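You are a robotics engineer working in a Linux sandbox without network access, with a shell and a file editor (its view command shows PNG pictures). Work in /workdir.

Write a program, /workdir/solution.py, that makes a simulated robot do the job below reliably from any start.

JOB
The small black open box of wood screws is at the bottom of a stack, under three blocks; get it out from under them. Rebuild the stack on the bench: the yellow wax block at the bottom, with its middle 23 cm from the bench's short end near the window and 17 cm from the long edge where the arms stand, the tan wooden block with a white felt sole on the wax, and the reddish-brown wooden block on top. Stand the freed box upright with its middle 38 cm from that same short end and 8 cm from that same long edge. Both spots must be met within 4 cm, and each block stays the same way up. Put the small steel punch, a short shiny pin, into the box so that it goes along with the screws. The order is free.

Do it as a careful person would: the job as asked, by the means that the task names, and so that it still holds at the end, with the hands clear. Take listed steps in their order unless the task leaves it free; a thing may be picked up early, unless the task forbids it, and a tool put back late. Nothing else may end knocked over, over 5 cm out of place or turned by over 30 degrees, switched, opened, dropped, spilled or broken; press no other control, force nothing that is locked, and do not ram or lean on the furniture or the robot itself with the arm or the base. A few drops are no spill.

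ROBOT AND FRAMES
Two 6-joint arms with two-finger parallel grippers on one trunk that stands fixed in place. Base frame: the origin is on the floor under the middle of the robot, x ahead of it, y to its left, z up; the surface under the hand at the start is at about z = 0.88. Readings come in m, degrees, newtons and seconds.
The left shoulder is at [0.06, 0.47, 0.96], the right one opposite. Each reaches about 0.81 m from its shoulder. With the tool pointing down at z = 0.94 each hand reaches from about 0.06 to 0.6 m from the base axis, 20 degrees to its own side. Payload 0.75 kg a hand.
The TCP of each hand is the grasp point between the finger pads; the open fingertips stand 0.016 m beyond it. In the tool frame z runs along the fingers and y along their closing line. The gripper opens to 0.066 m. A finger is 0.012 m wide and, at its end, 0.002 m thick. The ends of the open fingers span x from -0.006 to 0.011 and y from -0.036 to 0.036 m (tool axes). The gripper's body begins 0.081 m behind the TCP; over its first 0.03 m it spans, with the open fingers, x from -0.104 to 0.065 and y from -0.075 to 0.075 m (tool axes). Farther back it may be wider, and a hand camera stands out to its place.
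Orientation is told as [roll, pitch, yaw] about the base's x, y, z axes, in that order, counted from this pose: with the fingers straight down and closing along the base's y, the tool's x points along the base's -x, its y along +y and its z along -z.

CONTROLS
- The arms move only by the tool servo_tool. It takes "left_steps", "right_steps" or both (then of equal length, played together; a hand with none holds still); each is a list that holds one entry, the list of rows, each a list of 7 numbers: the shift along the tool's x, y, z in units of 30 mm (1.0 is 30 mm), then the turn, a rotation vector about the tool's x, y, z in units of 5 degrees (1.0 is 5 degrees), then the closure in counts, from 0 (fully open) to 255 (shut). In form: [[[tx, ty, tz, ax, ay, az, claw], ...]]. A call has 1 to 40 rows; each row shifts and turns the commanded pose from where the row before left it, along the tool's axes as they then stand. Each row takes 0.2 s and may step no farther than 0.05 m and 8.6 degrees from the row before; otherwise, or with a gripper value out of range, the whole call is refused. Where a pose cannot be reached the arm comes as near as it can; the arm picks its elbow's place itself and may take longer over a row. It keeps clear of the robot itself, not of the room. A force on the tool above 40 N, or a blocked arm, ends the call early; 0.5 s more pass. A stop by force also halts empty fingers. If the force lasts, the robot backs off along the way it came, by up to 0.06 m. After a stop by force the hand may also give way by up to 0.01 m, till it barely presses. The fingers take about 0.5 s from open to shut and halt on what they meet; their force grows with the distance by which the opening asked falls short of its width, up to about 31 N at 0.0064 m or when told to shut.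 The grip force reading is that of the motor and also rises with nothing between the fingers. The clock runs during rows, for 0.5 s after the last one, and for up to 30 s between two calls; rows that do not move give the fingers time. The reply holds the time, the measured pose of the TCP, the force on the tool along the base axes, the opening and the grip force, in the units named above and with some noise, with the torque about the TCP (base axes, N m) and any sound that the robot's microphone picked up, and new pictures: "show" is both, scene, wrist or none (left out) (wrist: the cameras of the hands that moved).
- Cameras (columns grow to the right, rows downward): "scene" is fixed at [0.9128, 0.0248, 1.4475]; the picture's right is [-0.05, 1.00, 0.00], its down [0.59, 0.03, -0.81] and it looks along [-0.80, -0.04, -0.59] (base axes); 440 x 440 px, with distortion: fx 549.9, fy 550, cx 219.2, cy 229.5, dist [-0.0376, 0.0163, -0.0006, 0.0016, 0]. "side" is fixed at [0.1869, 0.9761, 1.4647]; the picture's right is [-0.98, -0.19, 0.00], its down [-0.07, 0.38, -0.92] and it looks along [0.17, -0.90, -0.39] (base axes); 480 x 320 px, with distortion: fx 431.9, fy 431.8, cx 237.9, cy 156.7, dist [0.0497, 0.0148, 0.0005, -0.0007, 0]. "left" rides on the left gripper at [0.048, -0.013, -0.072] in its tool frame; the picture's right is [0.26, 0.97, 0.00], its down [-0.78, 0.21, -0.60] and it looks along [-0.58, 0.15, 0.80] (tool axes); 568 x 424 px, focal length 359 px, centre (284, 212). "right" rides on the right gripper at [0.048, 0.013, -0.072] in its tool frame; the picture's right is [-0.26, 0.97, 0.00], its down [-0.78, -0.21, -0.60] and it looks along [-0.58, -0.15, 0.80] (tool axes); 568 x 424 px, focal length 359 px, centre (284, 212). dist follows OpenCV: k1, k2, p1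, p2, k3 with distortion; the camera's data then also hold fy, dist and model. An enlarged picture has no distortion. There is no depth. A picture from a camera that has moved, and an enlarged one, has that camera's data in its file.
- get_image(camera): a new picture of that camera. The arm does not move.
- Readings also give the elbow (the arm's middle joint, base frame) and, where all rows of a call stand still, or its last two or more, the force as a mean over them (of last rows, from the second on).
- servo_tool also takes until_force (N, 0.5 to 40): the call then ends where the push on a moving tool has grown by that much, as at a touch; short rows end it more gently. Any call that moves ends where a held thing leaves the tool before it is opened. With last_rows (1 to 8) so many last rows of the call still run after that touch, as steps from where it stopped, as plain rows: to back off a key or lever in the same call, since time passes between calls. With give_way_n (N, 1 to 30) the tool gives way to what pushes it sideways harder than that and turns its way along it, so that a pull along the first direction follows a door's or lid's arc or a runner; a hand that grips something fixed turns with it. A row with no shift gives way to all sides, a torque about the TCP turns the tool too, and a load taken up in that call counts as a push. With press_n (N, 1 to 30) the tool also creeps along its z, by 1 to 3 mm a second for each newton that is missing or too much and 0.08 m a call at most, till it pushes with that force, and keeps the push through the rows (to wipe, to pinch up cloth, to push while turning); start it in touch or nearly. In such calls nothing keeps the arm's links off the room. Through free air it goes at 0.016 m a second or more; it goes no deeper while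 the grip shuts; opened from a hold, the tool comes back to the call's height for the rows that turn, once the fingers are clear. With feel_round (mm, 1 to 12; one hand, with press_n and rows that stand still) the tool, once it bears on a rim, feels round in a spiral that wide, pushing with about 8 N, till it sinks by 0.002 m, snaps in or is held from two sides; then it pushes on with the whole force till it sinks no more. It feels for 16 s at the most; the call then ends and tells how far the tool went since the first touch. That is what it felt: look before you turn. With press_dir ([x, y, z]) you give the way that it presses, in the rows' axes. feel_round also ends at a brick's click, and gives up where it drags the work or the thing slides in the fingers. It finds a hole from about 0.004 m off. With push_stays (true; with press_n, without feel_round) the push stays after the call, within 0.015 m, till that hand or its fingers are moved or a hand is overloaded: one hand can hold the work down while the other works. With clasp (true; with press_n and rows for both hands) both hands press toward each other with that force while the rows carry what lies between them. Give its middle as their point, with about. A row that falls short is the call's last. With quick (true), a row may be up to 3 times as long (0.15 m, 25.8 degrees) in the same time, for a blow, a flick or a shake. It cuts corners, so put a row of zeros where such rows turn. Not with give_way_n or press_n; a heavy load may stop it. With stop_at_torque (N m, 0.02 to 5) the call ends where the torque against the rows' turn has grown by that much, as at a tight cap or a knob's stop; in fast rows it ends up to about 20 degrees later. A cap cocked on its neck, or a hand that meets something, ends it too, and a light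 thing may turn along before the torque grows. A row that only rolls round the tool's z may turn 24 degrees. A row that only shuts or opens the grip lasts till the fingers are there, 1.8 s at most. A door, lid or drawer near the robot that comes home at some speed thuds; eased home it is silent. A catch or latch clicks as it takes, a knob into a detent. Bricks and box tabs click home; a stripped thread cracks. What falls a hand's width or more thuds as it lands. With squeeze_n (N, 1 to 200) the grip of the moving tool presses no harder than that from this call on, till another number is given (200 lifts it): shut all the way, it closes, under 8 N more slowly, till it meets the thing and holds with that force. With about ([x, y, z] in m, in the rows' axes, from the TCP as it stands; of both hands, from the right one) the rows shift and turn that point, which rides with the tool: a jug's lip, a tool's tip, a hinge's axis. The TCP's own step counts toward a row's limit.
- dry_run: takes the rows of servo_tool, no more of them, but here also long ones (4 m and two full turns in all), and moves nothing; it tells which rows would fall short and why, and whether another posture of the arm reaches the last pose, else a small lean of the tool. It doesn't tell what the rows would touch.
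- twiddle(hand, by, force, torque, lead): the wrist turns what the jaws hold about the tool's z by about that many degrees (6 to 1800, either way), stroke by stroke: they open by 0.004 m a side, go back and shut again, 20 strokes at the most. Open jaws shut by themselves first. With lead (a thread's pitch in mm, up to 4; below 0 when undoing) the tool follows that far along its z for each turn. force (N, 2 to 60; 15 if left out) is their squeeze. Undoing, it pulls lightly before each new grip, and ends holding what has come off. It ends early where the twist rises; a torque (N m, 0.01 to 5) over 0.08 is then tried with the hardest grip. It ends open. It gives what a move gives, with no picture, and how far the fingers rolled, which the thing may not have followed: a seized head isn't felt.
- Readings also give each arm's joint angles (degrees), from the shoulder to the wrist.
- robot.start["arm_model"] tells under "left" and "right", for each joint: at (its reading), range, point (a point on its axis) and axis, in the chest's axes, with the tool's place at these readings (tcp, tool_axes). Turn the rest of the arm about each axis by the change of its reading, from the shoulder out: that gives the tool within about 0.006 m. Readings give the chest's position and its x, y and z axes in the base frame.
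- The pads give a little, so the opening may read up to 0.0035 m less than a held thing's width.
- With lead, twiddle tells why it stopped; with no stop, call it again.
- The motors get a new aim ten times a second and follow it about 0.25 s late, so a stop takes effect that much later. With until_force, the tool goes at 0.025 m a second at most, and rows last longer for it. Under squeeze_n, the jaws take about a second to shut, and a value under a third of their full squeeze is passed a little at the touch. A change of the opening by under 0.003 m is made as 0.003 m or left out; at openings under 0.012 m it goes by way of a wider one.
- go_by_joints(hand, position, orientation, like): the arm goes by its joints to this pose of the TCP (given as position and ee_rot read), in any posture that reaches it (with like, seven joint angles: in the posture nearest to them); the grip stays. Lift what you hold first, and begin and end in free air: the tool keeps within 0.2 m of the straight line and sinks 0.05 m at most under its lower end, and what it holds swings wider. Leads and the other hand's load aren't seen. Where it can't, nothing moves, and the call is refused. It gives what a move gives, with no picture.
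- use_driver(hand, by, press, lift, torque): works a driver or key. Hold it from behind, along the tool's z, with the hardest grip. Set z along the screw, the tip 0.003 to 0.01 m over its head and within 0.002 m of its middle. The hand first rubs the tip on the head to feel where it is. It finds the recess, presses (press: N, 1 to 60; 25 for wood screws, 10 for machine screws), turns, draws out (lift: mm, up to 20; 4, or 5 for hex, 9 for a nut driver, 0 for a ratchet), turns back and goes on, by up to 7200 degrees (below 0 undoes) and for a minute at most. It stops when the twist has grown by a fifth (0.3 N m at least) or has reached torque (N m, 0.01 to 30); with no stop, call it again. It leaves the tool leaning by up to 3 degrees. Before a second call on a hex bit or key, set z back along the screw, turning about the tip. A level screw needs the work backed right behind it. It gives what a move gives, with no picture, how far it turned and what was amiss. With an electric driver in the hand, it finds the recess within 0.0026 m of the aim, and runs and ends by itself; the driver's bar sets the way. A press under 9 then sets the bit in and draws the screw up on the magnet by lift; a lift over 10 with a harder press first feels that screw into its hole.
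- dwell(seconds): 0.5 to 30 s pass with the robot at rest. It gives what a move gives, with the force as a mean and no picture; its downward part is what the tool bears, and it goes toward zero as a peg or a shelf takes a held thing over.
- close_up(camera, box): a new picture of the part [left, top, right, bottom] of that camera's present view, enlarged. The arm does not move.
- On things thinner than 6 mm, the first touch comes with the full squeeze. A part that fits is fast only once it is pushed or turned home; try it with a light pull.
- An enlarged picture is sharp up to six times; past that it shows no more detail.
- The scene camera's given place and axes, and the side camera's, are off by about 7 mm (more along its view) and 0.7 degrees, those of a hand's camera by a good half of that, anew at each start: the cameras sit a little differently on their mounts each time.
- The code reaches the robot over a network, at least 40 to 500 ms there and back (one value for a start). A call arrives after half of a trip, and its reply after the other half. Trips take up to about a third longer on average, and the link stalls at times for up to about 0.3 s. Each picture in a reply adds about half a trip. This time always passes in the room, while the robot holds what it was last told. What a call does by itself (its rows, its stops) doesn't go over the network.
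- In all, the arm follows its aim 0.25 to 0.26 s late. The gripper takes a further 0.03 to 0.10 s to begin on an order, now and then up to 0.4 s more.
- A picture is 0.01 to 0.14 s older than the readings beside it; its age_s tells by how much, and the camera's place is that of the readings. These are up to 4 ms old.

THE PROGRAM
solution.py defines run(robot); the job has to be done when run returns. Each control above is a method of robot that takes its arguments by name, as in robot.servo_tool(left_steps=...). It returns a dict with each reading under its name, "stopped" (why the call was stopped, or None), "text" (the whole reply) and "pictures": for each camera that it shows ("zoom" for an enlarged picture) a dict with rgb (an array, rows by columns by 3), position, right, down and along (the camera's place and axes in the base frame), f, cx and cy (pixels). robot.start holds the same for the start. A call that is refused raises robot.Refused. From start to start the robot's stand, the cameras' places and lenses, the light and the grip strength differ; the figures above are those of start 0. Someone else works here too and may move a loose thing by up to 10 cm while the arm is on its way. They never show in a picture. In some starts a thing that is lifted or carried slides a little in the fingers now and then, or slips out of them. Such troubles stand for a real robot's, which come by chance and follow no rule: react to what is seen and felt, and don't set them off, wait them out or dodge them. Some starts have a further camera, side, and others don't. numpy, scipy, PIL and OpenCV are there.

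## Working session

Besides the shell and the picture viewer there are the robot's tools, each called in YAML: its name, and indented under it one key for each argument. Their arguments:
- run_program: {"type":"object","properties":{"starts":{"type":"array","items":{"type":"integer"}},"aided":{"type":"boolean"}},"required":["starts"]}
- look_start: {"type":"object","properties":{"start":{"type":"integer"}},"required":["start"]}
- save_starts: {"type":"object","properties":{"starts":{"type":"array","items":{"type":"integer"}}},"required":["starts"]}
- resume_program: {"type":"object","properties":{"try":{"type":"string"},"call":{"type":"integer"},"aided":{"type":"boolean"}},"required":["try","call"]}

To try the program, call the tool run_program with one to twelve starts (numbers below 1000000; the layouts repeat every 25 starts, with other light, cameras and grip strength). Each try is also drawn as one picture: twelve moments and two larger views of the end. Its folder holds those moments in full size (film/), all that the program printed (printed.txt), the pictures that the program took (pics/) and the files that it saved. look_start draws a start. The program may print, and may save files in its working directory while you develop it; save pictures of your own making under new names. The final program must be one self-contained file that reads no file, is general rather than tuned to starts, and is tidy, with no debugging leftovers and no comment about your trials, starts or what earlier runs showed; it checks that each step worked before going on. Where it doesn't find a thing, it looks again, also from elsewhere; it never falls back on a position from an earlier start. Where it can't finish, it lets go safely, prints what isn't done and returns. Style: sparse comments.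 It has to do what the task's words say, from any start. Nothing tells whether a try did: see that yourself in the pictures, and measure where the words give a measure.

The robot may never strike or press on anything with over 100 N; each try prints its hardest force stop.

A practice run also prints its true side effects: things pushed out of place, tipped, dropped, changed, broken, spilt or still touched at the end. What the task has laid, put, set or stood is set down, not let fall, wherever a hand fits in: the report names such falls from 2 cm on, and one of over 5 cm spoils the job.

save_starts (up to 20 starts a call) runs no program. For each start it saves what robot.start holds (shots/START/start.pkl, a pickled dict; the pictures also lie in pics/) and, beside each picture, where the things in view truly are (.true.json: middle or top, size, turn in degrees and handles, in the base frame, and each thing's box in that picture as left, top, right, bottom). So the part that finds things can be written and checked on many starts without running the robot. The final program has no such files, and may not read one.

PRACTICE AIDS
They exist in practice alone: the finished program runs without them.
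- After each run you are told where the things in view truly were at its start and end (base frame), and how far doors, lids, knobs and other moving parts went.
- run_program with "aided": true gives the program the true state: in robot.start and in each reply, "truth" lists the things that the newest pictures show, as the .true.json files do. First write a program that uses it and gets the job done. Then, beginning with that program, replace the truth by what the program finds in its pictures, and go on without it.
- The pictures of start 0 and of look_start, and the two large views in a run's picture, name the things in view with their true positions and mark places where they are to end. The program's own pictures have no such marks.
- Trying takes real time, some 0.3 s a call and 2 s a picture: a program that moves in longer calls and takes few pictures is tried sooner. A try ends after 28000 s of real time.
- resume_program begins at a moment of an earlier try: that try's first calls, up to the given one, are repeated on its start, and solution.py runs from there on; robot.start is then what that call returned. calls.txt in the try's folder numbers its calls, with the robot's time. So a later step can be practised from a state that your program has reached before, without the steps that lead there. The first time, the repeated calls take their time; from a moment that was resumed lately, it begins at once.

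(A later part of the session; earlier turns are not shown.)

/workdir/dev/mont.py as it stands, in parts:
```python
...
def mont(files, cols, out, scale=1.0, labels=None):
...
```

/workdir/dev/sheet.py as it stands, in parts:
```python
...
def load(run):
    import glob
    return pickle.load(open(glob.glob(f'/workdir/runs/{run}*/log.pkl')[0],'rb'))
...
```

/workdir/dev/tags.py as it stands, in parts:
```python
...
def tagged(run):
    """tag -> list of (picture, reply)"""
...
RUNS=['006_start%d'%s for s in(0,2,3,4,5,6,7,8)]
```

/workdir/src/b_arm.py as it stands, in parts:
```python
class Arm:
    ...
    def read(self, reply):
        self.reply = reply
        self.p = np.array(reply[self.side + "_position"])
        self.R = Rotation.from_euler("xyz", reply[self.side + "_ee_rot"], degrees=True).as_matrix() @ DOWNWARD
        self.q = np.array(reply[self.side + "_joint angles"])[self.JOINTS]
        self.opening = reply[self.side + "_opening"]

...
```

```bash
cd /workdir && cat dev/t2.py dev/tags.py dev/sheet.py dev/mont.py dev/fingcal.py
```

```text
def run(robot):
    np.set_printoptions(precision=1,suppress=True,linewidth=170)
    T={}
    def truth(r):
        for t in r.get('truth',[]):
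            o=T.get(t['name']); T[t['name']]=t
    def show(n): t=T[n]; return f"{n} {t['centre']} yaw {t['yaw']} tilt {t['tilt']}"
    def snap(a,tag,*more,own=True):
        for c in ((a.side,) if own else ())+more:
            r=robot.get_image(camera=c); truth(r)
        print('snap',len(robot.log),tag,a.p*1000,a.opening,a.reply[a.side+'_grip_force'],a.reply[a.side+'_wrist_force'])
    def go(a,p,R,**k): a.settle(np.array(p),R,within=0.0015,**k)
    truth(robot.start)
    b=np.array(T['assembly end']['top']); ex,ey=b[0]-0.35,b[1]-0.64
    goal=np.array([ex+0.17,ey+0.23,0.88])
    a=Arm(robot,'right'); l=Arm(robot,'left')
    l.move([0.30,0.25,1.12])
    R=leaning(90,38)
    a.swing(np.array([ex+0.1,-0.2,1.10]),R,np.array([35,20,70,30,70,120.]))
    snap(a,'high')
    a.move([ex+0.03,ey+0.02,1.0],R); snap(a,'corner')
    a.move([ex+0.12,ey+0.12,0.96],R); snap(a,'fingers')
    a.fingers(0.05); snap(a,'fingers'); a.fingers(0.03); snap(a,'fingers'); a.fingers(0.066)
    a.move([ex+0.15,ey+0.28,1.08],R); snap(a,'survey')
    z=0.88; off=np.zeros(3)
    for name in('beeswax block','waxing block','cherry block'):
      for attempt in range(2):
        c=np.array(T[name]['centre']); h=T[name]['size'][2]
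        g=c+[0,-0.005,-h/2+0.0165+0.005]-off
        a.move([a.p[0],a.p[1],1.04],R)
        a.move(g+[0,-0.015,0.065],R); snap(a,name+' view'); print(show(name))
        if np.linalg.norm(T[name]['centre']-c)>0.005: continue
        go(a,g+[0,-0.005,0.033],R); snap(a,name+' pre')
        go(a,g,R,step=0.008)
        a.fingers(0,squeeze_n=20)
        a.move(g+[0,-0.003,0.02],R,step=0.008); snap(a,name+' lifted'); print(show(name))
        off[0]=T[name]['centre'][0]-a.p[0]
        ok=a.move([goal[0],goal[1]+0.04,g[2]+0.02],R)
        t=np.array([goal[0],goal[1]-0.005,z+0.0215])
        ok=ok and a.move(t+[0,0,0.025],R); snap(a,name+' over','scene'); print(show(name))
        if ok: a.move(t+[0,0,-0.003],R,step=0.005,learn=False)
        a.fingers(0.066); a.move(a.p+[0,-0.005,0.06],R,step=0.01); snap(a,name+' left'); print(show(name))
        if ok: break
      z+=h
    a.move([0.33,-0.25,1.10],R)
    c=np.array(T['box of wood screws']['centre'])
    R=leaning(-20,32)
    l.swing(np.array([c[0]-0.08,c[1]+0.12,1.06]),R,np.array([55,20,70,-20,80,-120.])); snap(l,'lhigh'); print(show('centre punch'))
    l.move([c[0]-0.08,c[1]+0.17,0.97],R); snap(l,'fingers')
    l.fingers(0.05); snap(l,'fingers'); l.fingers(0.03); snap(l,'fingers'); l.fingers(0.066)
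    R=leaning(0,32)
    l.move([c[0]-0.03,c[1]+0.04,1.0],R); snap(l,'boxview')
    t0=np.array([ex+0.08,ey+0.38,0.906])
    for attempt in range(2):
        c=np.array(T['box of wood screws']['centre'])
        g=c+[-0.005,0.033,0.026-0.008]
        l.move(g+[0,0,0.04],R); snap(l,'boxpre')
        l.fingers(0.03)
        go(l,g,R,step=0.006)
        l.fingers(0,squeeze_n=200); snap(l,'boxclosed')
        l.move(g+[0,0,0.025],R,step=0.006,learn=False); snap(l,'boxlift');print(show('box of wood screws'))
        t=t0+g-c
        ok=l.move(t+[0,0,0.025],R,step=0.012,learn=False); snap(l,'boxover');print(show('box of wood screws'))
        if ok: l.move(t+[0,0,-0.004],R,step=0.005,learn=False)
        l.fingers(0.03); l.move(l.p+[0,0,0.07],R,step=0.01); l.fingers(0.066); snap(l,'boxleft','scene');print(show('box of wood screws'))
        if ok: break
    pu=T['centre punch']; print(pu); c=np.array(pu['centre'])
    hd=(pu['yaw']+90+90)%180-90
    R=leaning(hd,12)
    g=np.array([c[0],c[1],0.88+0.017])
    l.move(g+[0,0,0.09],R); snap(l,'punchview')
    go(l,g+[0,0,0.025],R); snap(l,'punchpre')
    l.fingers(0.03)
    l.move(g+[0,0,-0.004],R,step=0.004,learn=False); print((l.p-g)*1000,l.reply['left_wrist_force'])
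    l.fingers(0,squeeze_n=20)
    l.move(g+[0,0,0.075],R,step=0.01); snap(l,'punchlift'); print(show('centre punch'))
    c=np.array(T['box of wood screws']['centre']); R=leaning(0,15)
    go(l,[c[0],c[1],0.97],R)
    for z in(0.92,0.91,0.905,0.90,0.895,0.89):
        l.move([c[0],c[1],z],R,step=0.004,learn=False); print(z,l.p*1000,l.reply['left_wrist_force'])
    l.fingers(0.02); l.move([c[0],c[1],0.98],R,step=0.01); l.fingers(0.066); snap(l,'punchleft'); print(show('centre punch'))
    l.move([0.30,0.2,1.1])
import re,glob,pickle,functools
from sheet import load
@functools.lru_cache(2)
def _l(run): return load(run)
def tagged(run):
    """tag -> list of (picture, reply)"""
    st,L=_l(run); out=[]
    for l in open(glob.glob(f'/workdir/runs/{run}*/printed.txt')[0]):
        m=re.match(r'snap (\d+) ([a-z0-9 ]+?) \[',l)
        if m:
            i=int(m[1])-1
            while L[i][1].get('camera') not in('left','right'): i-=1
            c=L[i][1]['camera']; out.append((m[2],c,L[i][2]['pictures'][c],L[i][2]))
    return out
RUNS=['006_start%d'%s for s in(0,2,3,4,5,6,7,8)]
import sys,pickle,cv2,numpy as np
from mont import mont
def load(run):
    import glob
    return pickle.load(open(glob.glob(f'/workdir/runs/{run}*/log.pkl')[0],'rb'))
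def pics(run):
    st,L=load(run)
    return [(i+1,k.get('camera',c),p) for i,(n,k,r) in enumerate(L) for c,p in r.get('pictures',{}).items()]
if __name__=='__main__':
    run,cams,lo,hi,cols,sc=sys.argv[1:7]
    P=[p for p in pics(run) if p[1] in cams.split(',') and int(lo)<=p[0]<=int(hi)]
    mont([p[2]['rgb'][...,::-1].copy() for p in P],int(cols),'/workdir/dev/o.png',float(sc),[f'{p[0]} {p[1]}' for p in P])
import cv2, numpy as np, sys
def mont(files, cols, out, scale=1.0, labels=None):
    ims=[cv2.imread(f) if isinstance(f,str) else f for f in files]
    ims=[cv2.resize(i,None,fx=scale,fy=scale,interpolation=cv2.INTER_AREA if scale<1 else cv2.INTER_CUBIC) for i in ims]
    h=max(i.shape[0] for i in ims); w=max(i.shape[1] for i in ims)
    rows=(len(ims)+cols-1)//cols
    M=np.zeros((rows*h,cols*w,3),np.uint8)
    for k,i in enumerate(ims):
        r,c=divmod(k,cols); M[r*h:r*h+i.shape[0],c*w:c*w+i.shape[1]]=i
        cv2.putText(M,str(labels[k] if labels else k),(c*w+4,r*h+16),0,0.5,(0,0,255),1)
    cv2.imwrite(out,M)
if __name__=='__main__':
    mont(sys.argv[4:],int(sys.argv[2]),sys.argv[1],float(sys.argv[3]),[f.split('/')[-1] for f in sys.argv[4:]])
import numpy as np, cv2, pickle
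from tags import *
from scipy.spatial.transform import Rotation as Rot
from scipy.optimize import least_squares
np.set_printoptions(precision=2,suppress=True,linewidth=170)
R0=np.diag([-1.,1,-1])
rod=lambda v: cv2.Rodrigues(np.asarray(v,float))[0]
D=[]
for k,r in enumerate(RUNS):
    for t,c,p,rep in tagged(r):
        if t=='fingers':
            Rt=Rot.from_euler('xyz',rep[c+'_ee_rot'],degrees=True).as_matrix()@R0
            pc=Rt.T@(p['position']-rep[c+'_position']); Rc=Rt.T@np.array([p['right'],p['down'],p['along']]).T
            rgb=p['rgb'].astype(np.float32)
            D.append(dict(k=2*k+(c=='left'),c=c,g=cv2.GaussianBlur(rgb[...,0],(0,0),0.7),pc=pc,Rc=Rc,w=rep[c+'_opening'],rgb=p['rgb']))
for c in('left','right'):
    pc=np.mean([d['pc'] for d in D if d['c']==c],0); Rc=Rot.from_matrix(np.mean([d['Rc'] for d in D if d['c']==c],0)).as_matrix()
    print(c,pc*1000,np.std([d['pc'] for d in D if d['c']==c],0)*1000,np.round(Rc.T*100,2))
    for d in D:
        if d['c']==c: d['pc'],d['Rc']=pc,Rc
# per finger (mm; y outward from the pad): A,B,C,A',D
F0=np.array([[10,0,16],[-2,0,16],[-20,0,-35],[10,2,16],[22,18,-25.]])
SEG=[(0,1,0.15,0.85),(1,2,0.03,1),(3,4,0.05,0.75)]
def proj(d,P,x):
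    q=(P-d['pc']-x[3:]/1000)@(rod(np.radians(x[:3]))@d['Rc']); return q[:,:2]/q[:,2:]*358.7+[283.5,211.5]
def pts(F,s,w): return F/1000*[1,s,1]+[0,s*w/2,0]
def measure(d,F,x,reach):
    out=[]
    for fi,s in enumerate((1,-1)):
        uv=proj(d,pts(F[fi],s,d['w']),x); cen=uv[[0,1,2,4]].mean(0)
        for si,(a,b,t0,t1) in enumerate(SEG):
            if d['w']<0.04 and si==2: t1=0.3
            t=uv[b]-uv[a]; t/=np.linalg.norm(t); n=np.array([t[1],-t[0]]); n*=np.sign(n@(uv[a]-cen))
            P=uv[a]+np.linspace(t0,t1,8 if si==0 else 20)[:,None]*(uv[b]-uv[a])
            o=np.arange(-reach,reach+.1,.5); S=(P[:,None]+o[None,:,None]*n).astype(np.float32)
            v=cv2.remap(d['g'],S[...,0],S[...,1],cv2.INTER_LINEAR,borderMode=cv2.BORDER_REPLICATE)
            g=v[:,2:]-v[:,:-2]
            for p,gg in zip(P,g):
                j=gg.argmax()
                if gg[j]>20 and 0<j<len(gg)-1 and 5<p[0]<562 and 5<p[1]<418:
                    w=np.clip(gg[max(0,j-4):j+5]-gg[j]/3,0,None); out.append((fi,si,*(p+n*(w@o[1:-1][max(0,j-4):j+5]/w.sum()))))
    return np.array(out)
def resid(d,F,x,m):
    r=np.zeros(len(m))
    for fi,s in enumerate((1,-1)):
        uv=proj(d,pts(F[fi],s,d['w']),x)
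        for si,(a,b,_,_) in enumerate(SEG):
            k=(m[:,0]==fi)&(m[:,1]==si); t=uv[b]-uv[a]; t/=np.linalg.norm(t)
            r[k]=(m[k,2:]-uv[a])@[t[1],-t[0]]
    return r
def unpack(v):
    F=np.array([F0,F0]).copy()
    for f in range(2):
        a=v[9*f:9*f+9]
        F[f,:,1]+=a[8]; F[f,0,0]+=a[0]; F[f,1,0]+=a[1]; F[f,2,0]+=a[2]; F[f,2,1]+=a[3]; F[f,3,0]+=a[0]; F[f,3,1]+=a[4]; F[f,4,0]+=a[5]; F[f,4,1]+=a[6]; F[f,[0,1,3],2]+=a[7]
    return F,v[18:].reshape(-1,6)
v=np.zeros(18+16*6)
for reach in(40,30,20,12,6,4):
    F,X=unpack(v); M=[measure(d,F,X[d['k']],reach) for d in D]
    def res(v):
        F,X=unpack(v)
        return np.concatenate([resid(d,F,X[d['k']],m) for d,m in zip(D,M)]+[(X/[.25,.25,.25,2,2,2]).ravel()*.7,X.mean(0)*[10,10,10,1,1,1],v[:18]*.1,[(v[8]-v[17])*10,(v[7]-v[16])*10]])
    from scipy.sparse import lil_matrix
    n=len(res(v)); S=lil_matrix((n,len(v))); S[:,:18]=1; i=0
    for d,m in zip(D,M): S[i:i+len(m),18+6*d['k']:24+6*d['k']]=1; i+=len(m)
    S[i:,:]=1
    s=least_squares(res,v,loss='soft_l1',f_scale=0.5 if reach<15 else 2,max_nfev=6); v=s.x
    print(reach,np.median(np.abs(s.fun)),n)
F,X=unpack(v); print(F); print(X); print(X.mean(0),X.std(0))
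pickle.dump((F,X),open('fing.pkl','wb'))
from mont import mont
ims=[]
for d in D[12:18]:
    im=np.uint8(255*(d['rgb'][...,::-1]/255)**.6).copy()
    for fi,s in enumerate((1,-1)):
        uv=proj(d,pts(F[fi],s,d['w']),X[d['k']])
        for a,b,_,_ in SEG: cv2.line(im,np.int32(uv[a]*16),np.int32(uv[b]*16),(0,255,0),1,16,4)
    ims.append(im)
mont(ims,3,'o.png')
```

```bash
cd /workdir/dev && python - <<'E'
import re
s=open('tags.py').read()
s=s.replace("""c=L[i][1]['camera']; out.append((m[2],c,L[i][2]['pictures'][c],L[i][2]))""","""c=L[i][1]['camera']; j=i
            while 'left_position' not in L[j][2]: j-=1
            rep=dict(L[j][2]); rep['truth']=L[i][2].get('truth',[])
            out.append((m[2],c,L[i][2]['pictures'][c],rep))""")
open('tags.py','w').write(s)
E
time python fingcal.py
```

```text
left [ 48.84 -12.47 -72.69] [0.55 0.89 0.42] [[ 25.61  96.67   0.01]
 [-77.54  20.55 -59.7 ]
 [-57.72  15.28  80.22]]
right [ 48.46  12.87 -71.82] [0.53 0.26 0.48] [[-25.62  96.66   0.05]
 [-77.6  -20.53 -59.64]
 [-57.64 -15.32  80.27]]
40 2.306623689948881 4420
30 0.6337264759757587 4541
20 0.0918200580010512 4578
12 0.08452830696803404 4548
6 0.08531173992383011 4549
4 0.08408941184445529 4548
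[[[  9.69  -0.06  15.61]
  [ -0.16  -0.06  15.61]
  [-18.47   5.1  -35.  ]
  [  9.69   1.84  15.61]
  [ 17.86  19.84 -25.  ]]

 [[  9.5   -0.05  15.58]
  [ -0.22  -0.05  15.58]
  [-18.53   5.04 -35.  ]
  [  9.5    2.29  15.58]
  [ 17.77  19.93 -25.  ]]]
[[ 0.08 -0.07 -0.08 -0.86  0.01 -0.14]
 [-0.07 -0.16  0.01 -1.22 -2.49  1.42]
 [ 0.07  0.14  0.04 -0.7  -2.3  -5.51]
 [-0.02 -0.11 -0.5   2.34  2.81  2.12]
 [ 0.29 -0.08  0.29 -1.67  2.06 -2.62]
 [ 0.4   0.19 -0.19 -2.03 -1.49  4.17]
 [-0.02  0.2   0.34  4.45  1.33 -7.31]
 [ 0.32  0.29 -0.36  2.61 -1.84  0.23]
 [ 0.14 -0.26  0.12 -0.69  4.19 -7.8 ]
 [-0.17 -0.19 -0.32 -0.98 -1.6   2.28]
 [-0.24 -0.56 -0.05 -5.73 -0.9   0.75]
 [-0.35 -0.01 -0.22 -0.34  4.31  3.95]
 [-0.09  0.14  0.09  0.44  4.56  2.73]
 [-0.16  0.21  0.07  2.37 -0.99  2.5 ]
 [-0.12  0.11 -0.2   0.71  3.94 -7.28]
 [ 0.07  0.02 -0.48  2.22  2.89  0.82]]
[ 0.01 -0.01 -0.09  0.06  0.91 -0.61] [0.2  0.21 0.24 2.34 2.54 4.02]
real	0m27.032s
user	0m31.804s
sys	0m0.256s
```

View /workdir/dev/o.png

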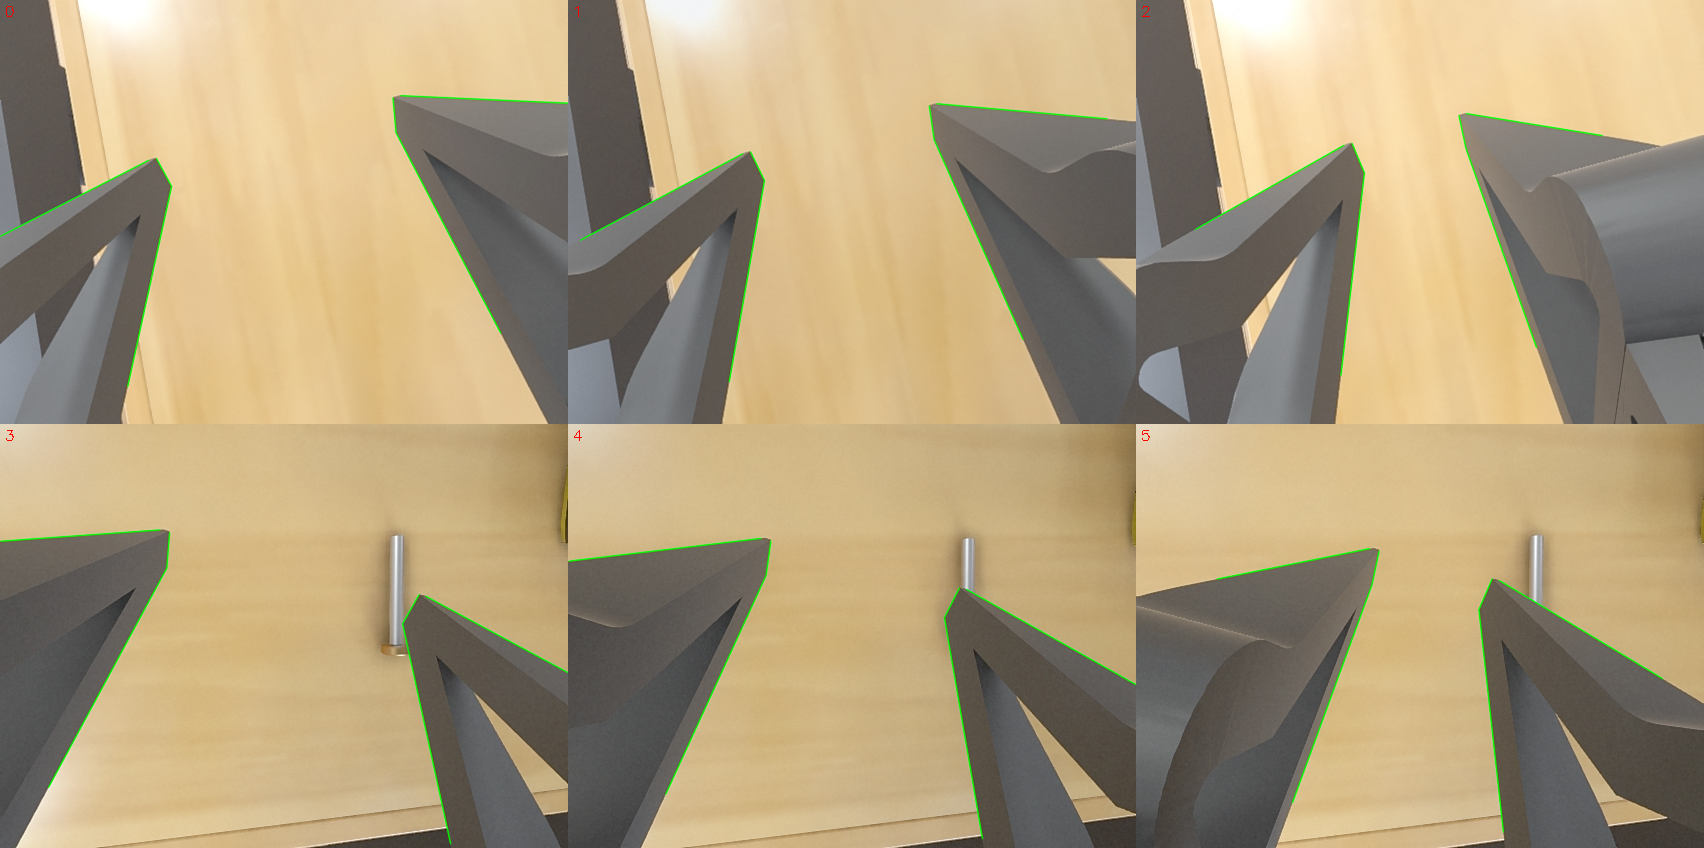

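```bash
cd /workdir/dev && cat > showtags.py <<'E'
import sys
from tags import *
from mont import mont
tags=sys.argv[1].split(','); runs=[RUNS[int(i)] for i in sys.argv[2].split(',')]; sc=float(sys.argv[3])
ims=[];lab=[]
for r in runs:
    T=tagged(r)
    for t in tags:
        for x in T:
            if x[0]==t: ims.append(x[2]['rgb'][...,::-1].copy()); lab.append(r[-6:]+' '+t); break
mont(ims,len(tags),'o.png',sc,lab)
E
python showtags.py "survey,beeswax block view,waxing block view,cherry block view,boxview" 0,2,4,6 0.7
```

```text
(no output)
```

View /workdir/dev/o.png

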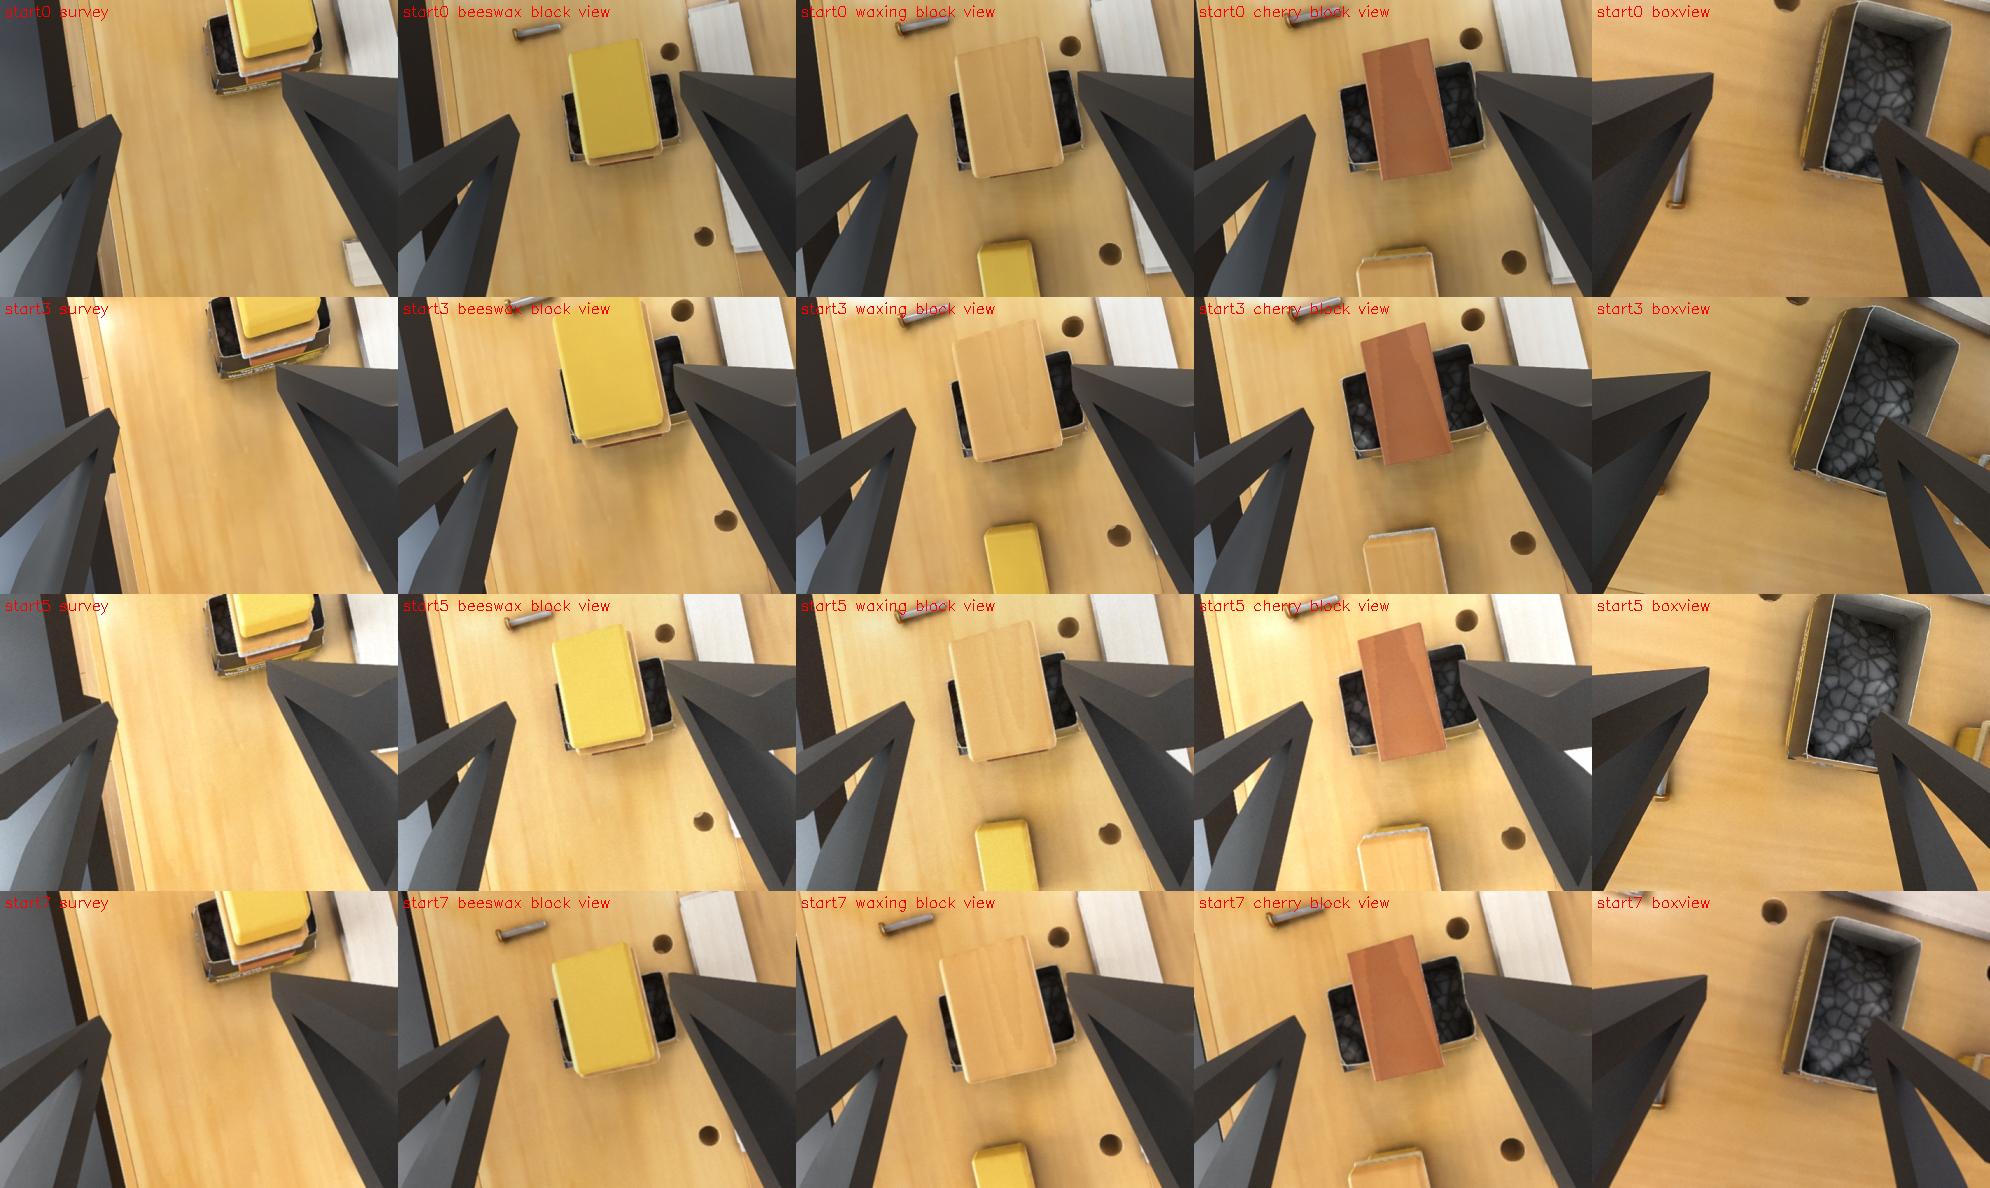

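```bash
cd /workdir/dev && python - <<'E'
from tags import *
from sheet import load
from mont import mont
ims=[];lab=[]
for r in [RUNS[i] for i in (0,2,4,6)]:
    st,L=load(r); T=tagged(r)
    for c in('left','right'): ims.append(st['pictures'][c]['rgb'][...,::-1].copy()); lab.append(r[-6:]+c)
    for t in('high','corner','punchview'):
        x=[x for x in T if x[0]==t][0]; ims.append(x[2]['rgb'][...,::-1].copy()); lab.append(t)
mont(ims,5,'o.png',0.7,lab)
E
```

```text
(no output)
```

View /workdir/dev/o.png

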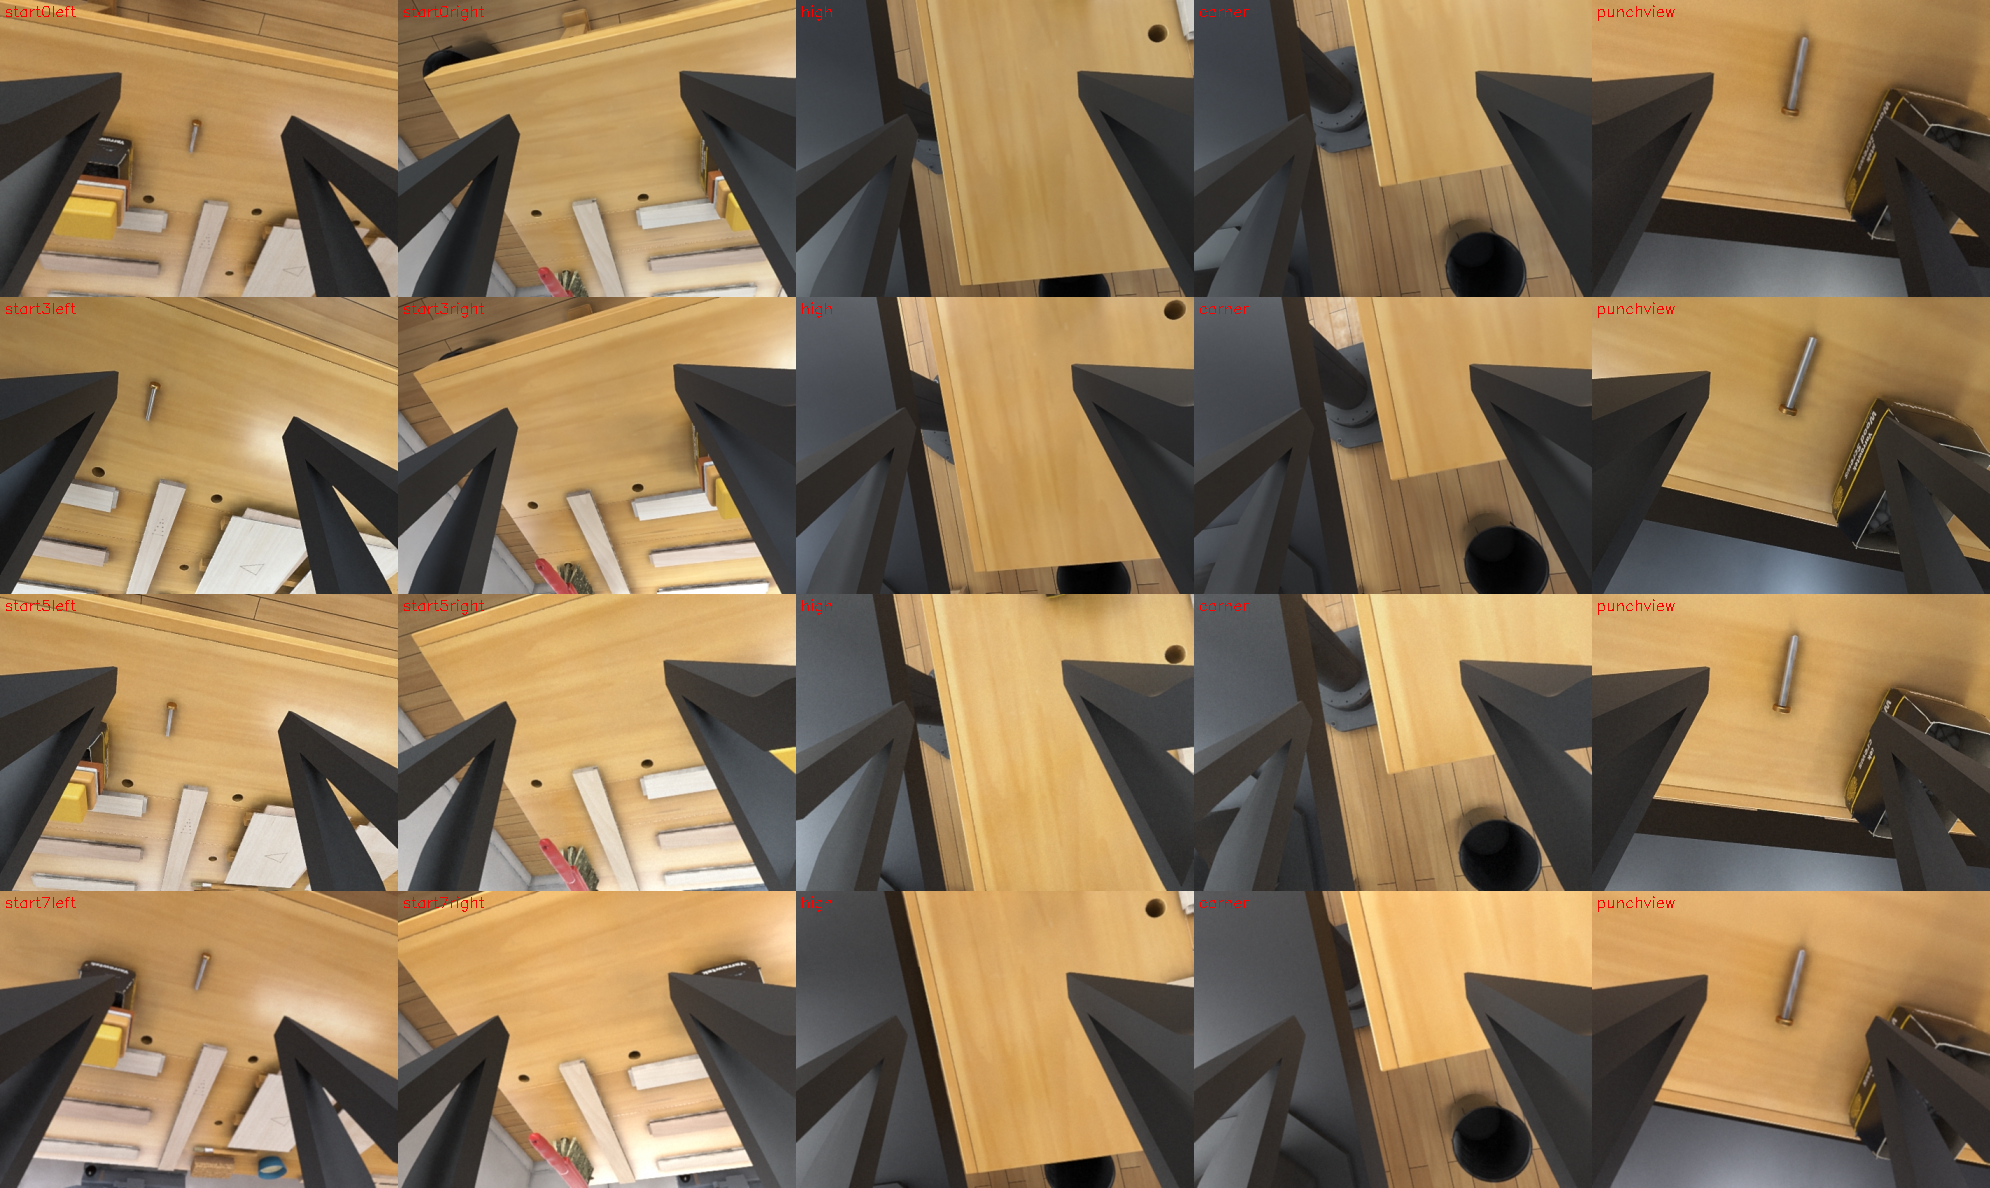

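```bash
cd /workdir/dev && python - <<'E'
from tags import *
from mont import mont
T=tagged(RUNS[3]); ims=[];lab=[]
for b in('beeswax block','waxing block','cherry block'):
    for t in('pre','over','left'):
        x=[x for x in T if x[0]==b+' '+t][0]; ims.append(x[2]['rgb'][...,::-1].copy()); lab.append(b+t)
for t in('boxpre','boxover','boxleft'):
    x=[x for x in T if x[0]==t][0]; ims.append(x[2]['rgb'][...,::-1].copy()); lab.append(t)
mont(ims,3,'o.png',1,lab)
for t in x[3]['truth']: print(t)
for t in [x for x in T if x[0]=='beeswax block view'][0][3]['truth']: print(t)
E
```

```text
{'name': 'beeswax block', 'centre': [0.391, -0.118, 0.892], 'size': [0.07, 0.048, 0.024], 'yaw': -87.0, 'tilt': 0, 'foot_top_z': [0.88, 0.904]}
{'name': 'assembly end', 'top': [0.575, 0.295, 0.88], 'size': [1.27, 0.692], 'yaw': -90.0}
{'name': 'waxing block', 'centre': [0.391, -0.117, 0.916], 'size': [0.08, 0.056, 0.024], 'yaw': -88.0, 'tilt': 0, 'foot_top_z': [0.904, 0.928]}
{'name': 'cherry block', 'centre': [0.392, -0.117, 0.936], 'size': [0.085, 0.045, 0.017], 'yaw': -89.0, 'tilt': 0, 'foot_top_z': [0.928, 0.945]}
{'name': 'box of wood screws', 'centre': [0.307, 0.038, 0.906], 'size': [0.112, 0.072, 0.052], 'yaw': 0.0, 'tilt': 0, 'foot_top_z': [0.88, 0.932]}
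{'name': 'centre punch', 'centre': [0.354, 0.15, 0.885], 'size': [0.014, 0.013, 0.053], 'yaw': -90.0, 'tilt': 86, 'foot_top_z': [0.876, 0.894]}
{'name': 'near stile', 'centre': [0.54, 0.008, 0.885], 'size': [0.046, 0.011, 0.248], 'yaw': 180.0, 'tilt': 90, 'foot_top_z': [0.88, 0.891]}
{'name': 'middle stile', 'centre': [0.695, 0.012, 0.885], 'size': [0.048, 0.011, 0.248], 'yaw': -180.0, 'tilt': 90, 'foot_top_z': [0.88, 0.891]}
{'name': 'grooved bottom rail', 'centre': [0.695, 0.211, 0.885], 'size': [0.436, 0.011, 0.042], 'yaw': -180.0, 'tilt': 90, 'foot_top_z': [0.88, 0.891]}
{'name': 'grooved top rail', 'centre': [0.695, -0.201, 0.885], 'size': [0.436, 0.011, 0.042], 'yaw': 180.0, 'tilt': 90, 'foot_top_z': [0.88, 0.891]}
{'name': 'bench brush', 'centre': [0.7, -0.295, 0.919], 'size': [0.284, 0.036, 0.078], 'yaw': 0.0, 'tilt': 0, 'foot_top_z': [0.88, 0.958], 'handles': [[0.615, -0.295, 0.943]]}
{'name': 'beeswax block', 'centre': [0.43, 0.03, 0.985], 'size': [0.07, 0.048, 0.024], 'yaw': -90.0, 'tilt': 0, 'foot_top_z': [0.973, 0.997]}
{'name': 'assembly end', 'top': [0.575, 0.295, 0.88], 'size': [1.27, 0.692], 'yaw': -90.0}
{'name': 'waxing block', 'centre': [0.43, 0.03, 0.961], 'size': [0.08, 0.056, 0.024], 'yaw': -90.0, 'tilt': 0, 'foot_top_z': [0.949, 0.973]}
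{'name': 'cherry block', 'centre': [0.43, 0.03, 0.94], 'size': [0.085, 0.045, 0.017], 'yaw': -90.0, 'tilt': 0, 'foot_top_z': [0.932, 0.949]}
{'name': 'box of wood screws', 'centre': [0.43, 0.03, 0.906], 'size': [0.112, 0.072, 0.052], 'yaw': 0.0, 'tilt': 0, 'foot_top_z': [0.88, 0.932]}
{'name': 'centre punch', 'centre': [0.354, 0.15, 0.885], 'size': [0.014, 0.013, 0.053], 'yaw': -90.0, 'tilt': 86, 'foot_top_z': [0.876, 0.894]}
{'name': 'near stile', 'centre': [0.54, 0.008, 0.885], 'size': [0.046, 0.011, 0.248], 'yaw': 180.0, 'tilt': 90, 'foot_top_z': [0.88, 0.891]}
{'name': 'middle stile', 'centre': [0.695, 0.012, 0.885], 'size': [0.048, 0.011, 0.248], 'yaw': -180.0, 'tilt': 90, 'foot_top_z': [0.88, 0.891]}
{'name': 'grooved bottom rail', 'centre': [0.695, 0.211, 0.885], 'size': [0.436, 0.011, 0.042], 'yaw': -180.0, 'tilt': 90, 'foot_top_z': [0.88, 0.891]}
{'name': 'grooved top rail', 'centre': [0.695, -0.201, 0.885], 'size': [0.436, 0.011, 0.042], 'yaw': 180.0, 'tilt': 90, 'foot_top_z': [0.88, 0.891]}
{'name': 'back panel insert', 'centre': [0.605, 0.415, 0.9], 'size': [0.247, 0.159, 0.003], 'yaw': -1.0, 'tilt': 0, 'foot_top_z': [0.898, 0.901]}
{'name': 'back panel insert', 'centre': [0.621, 0.403, 0.903], 'size': [0.247, 0.159, 0.003], 'yaw': 2.0, 'tilt': 0, 'foot_top_z': [0.901, 0.905]}
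{'name': 'drying sticker', 'centre': [0.535, 0.515, 0.889], 'size': [0.4, 0.018, 0.018], 'yaw': -90.0, 'tilt': 0, 'foot_top_z': [0.88, 0.898]}
```

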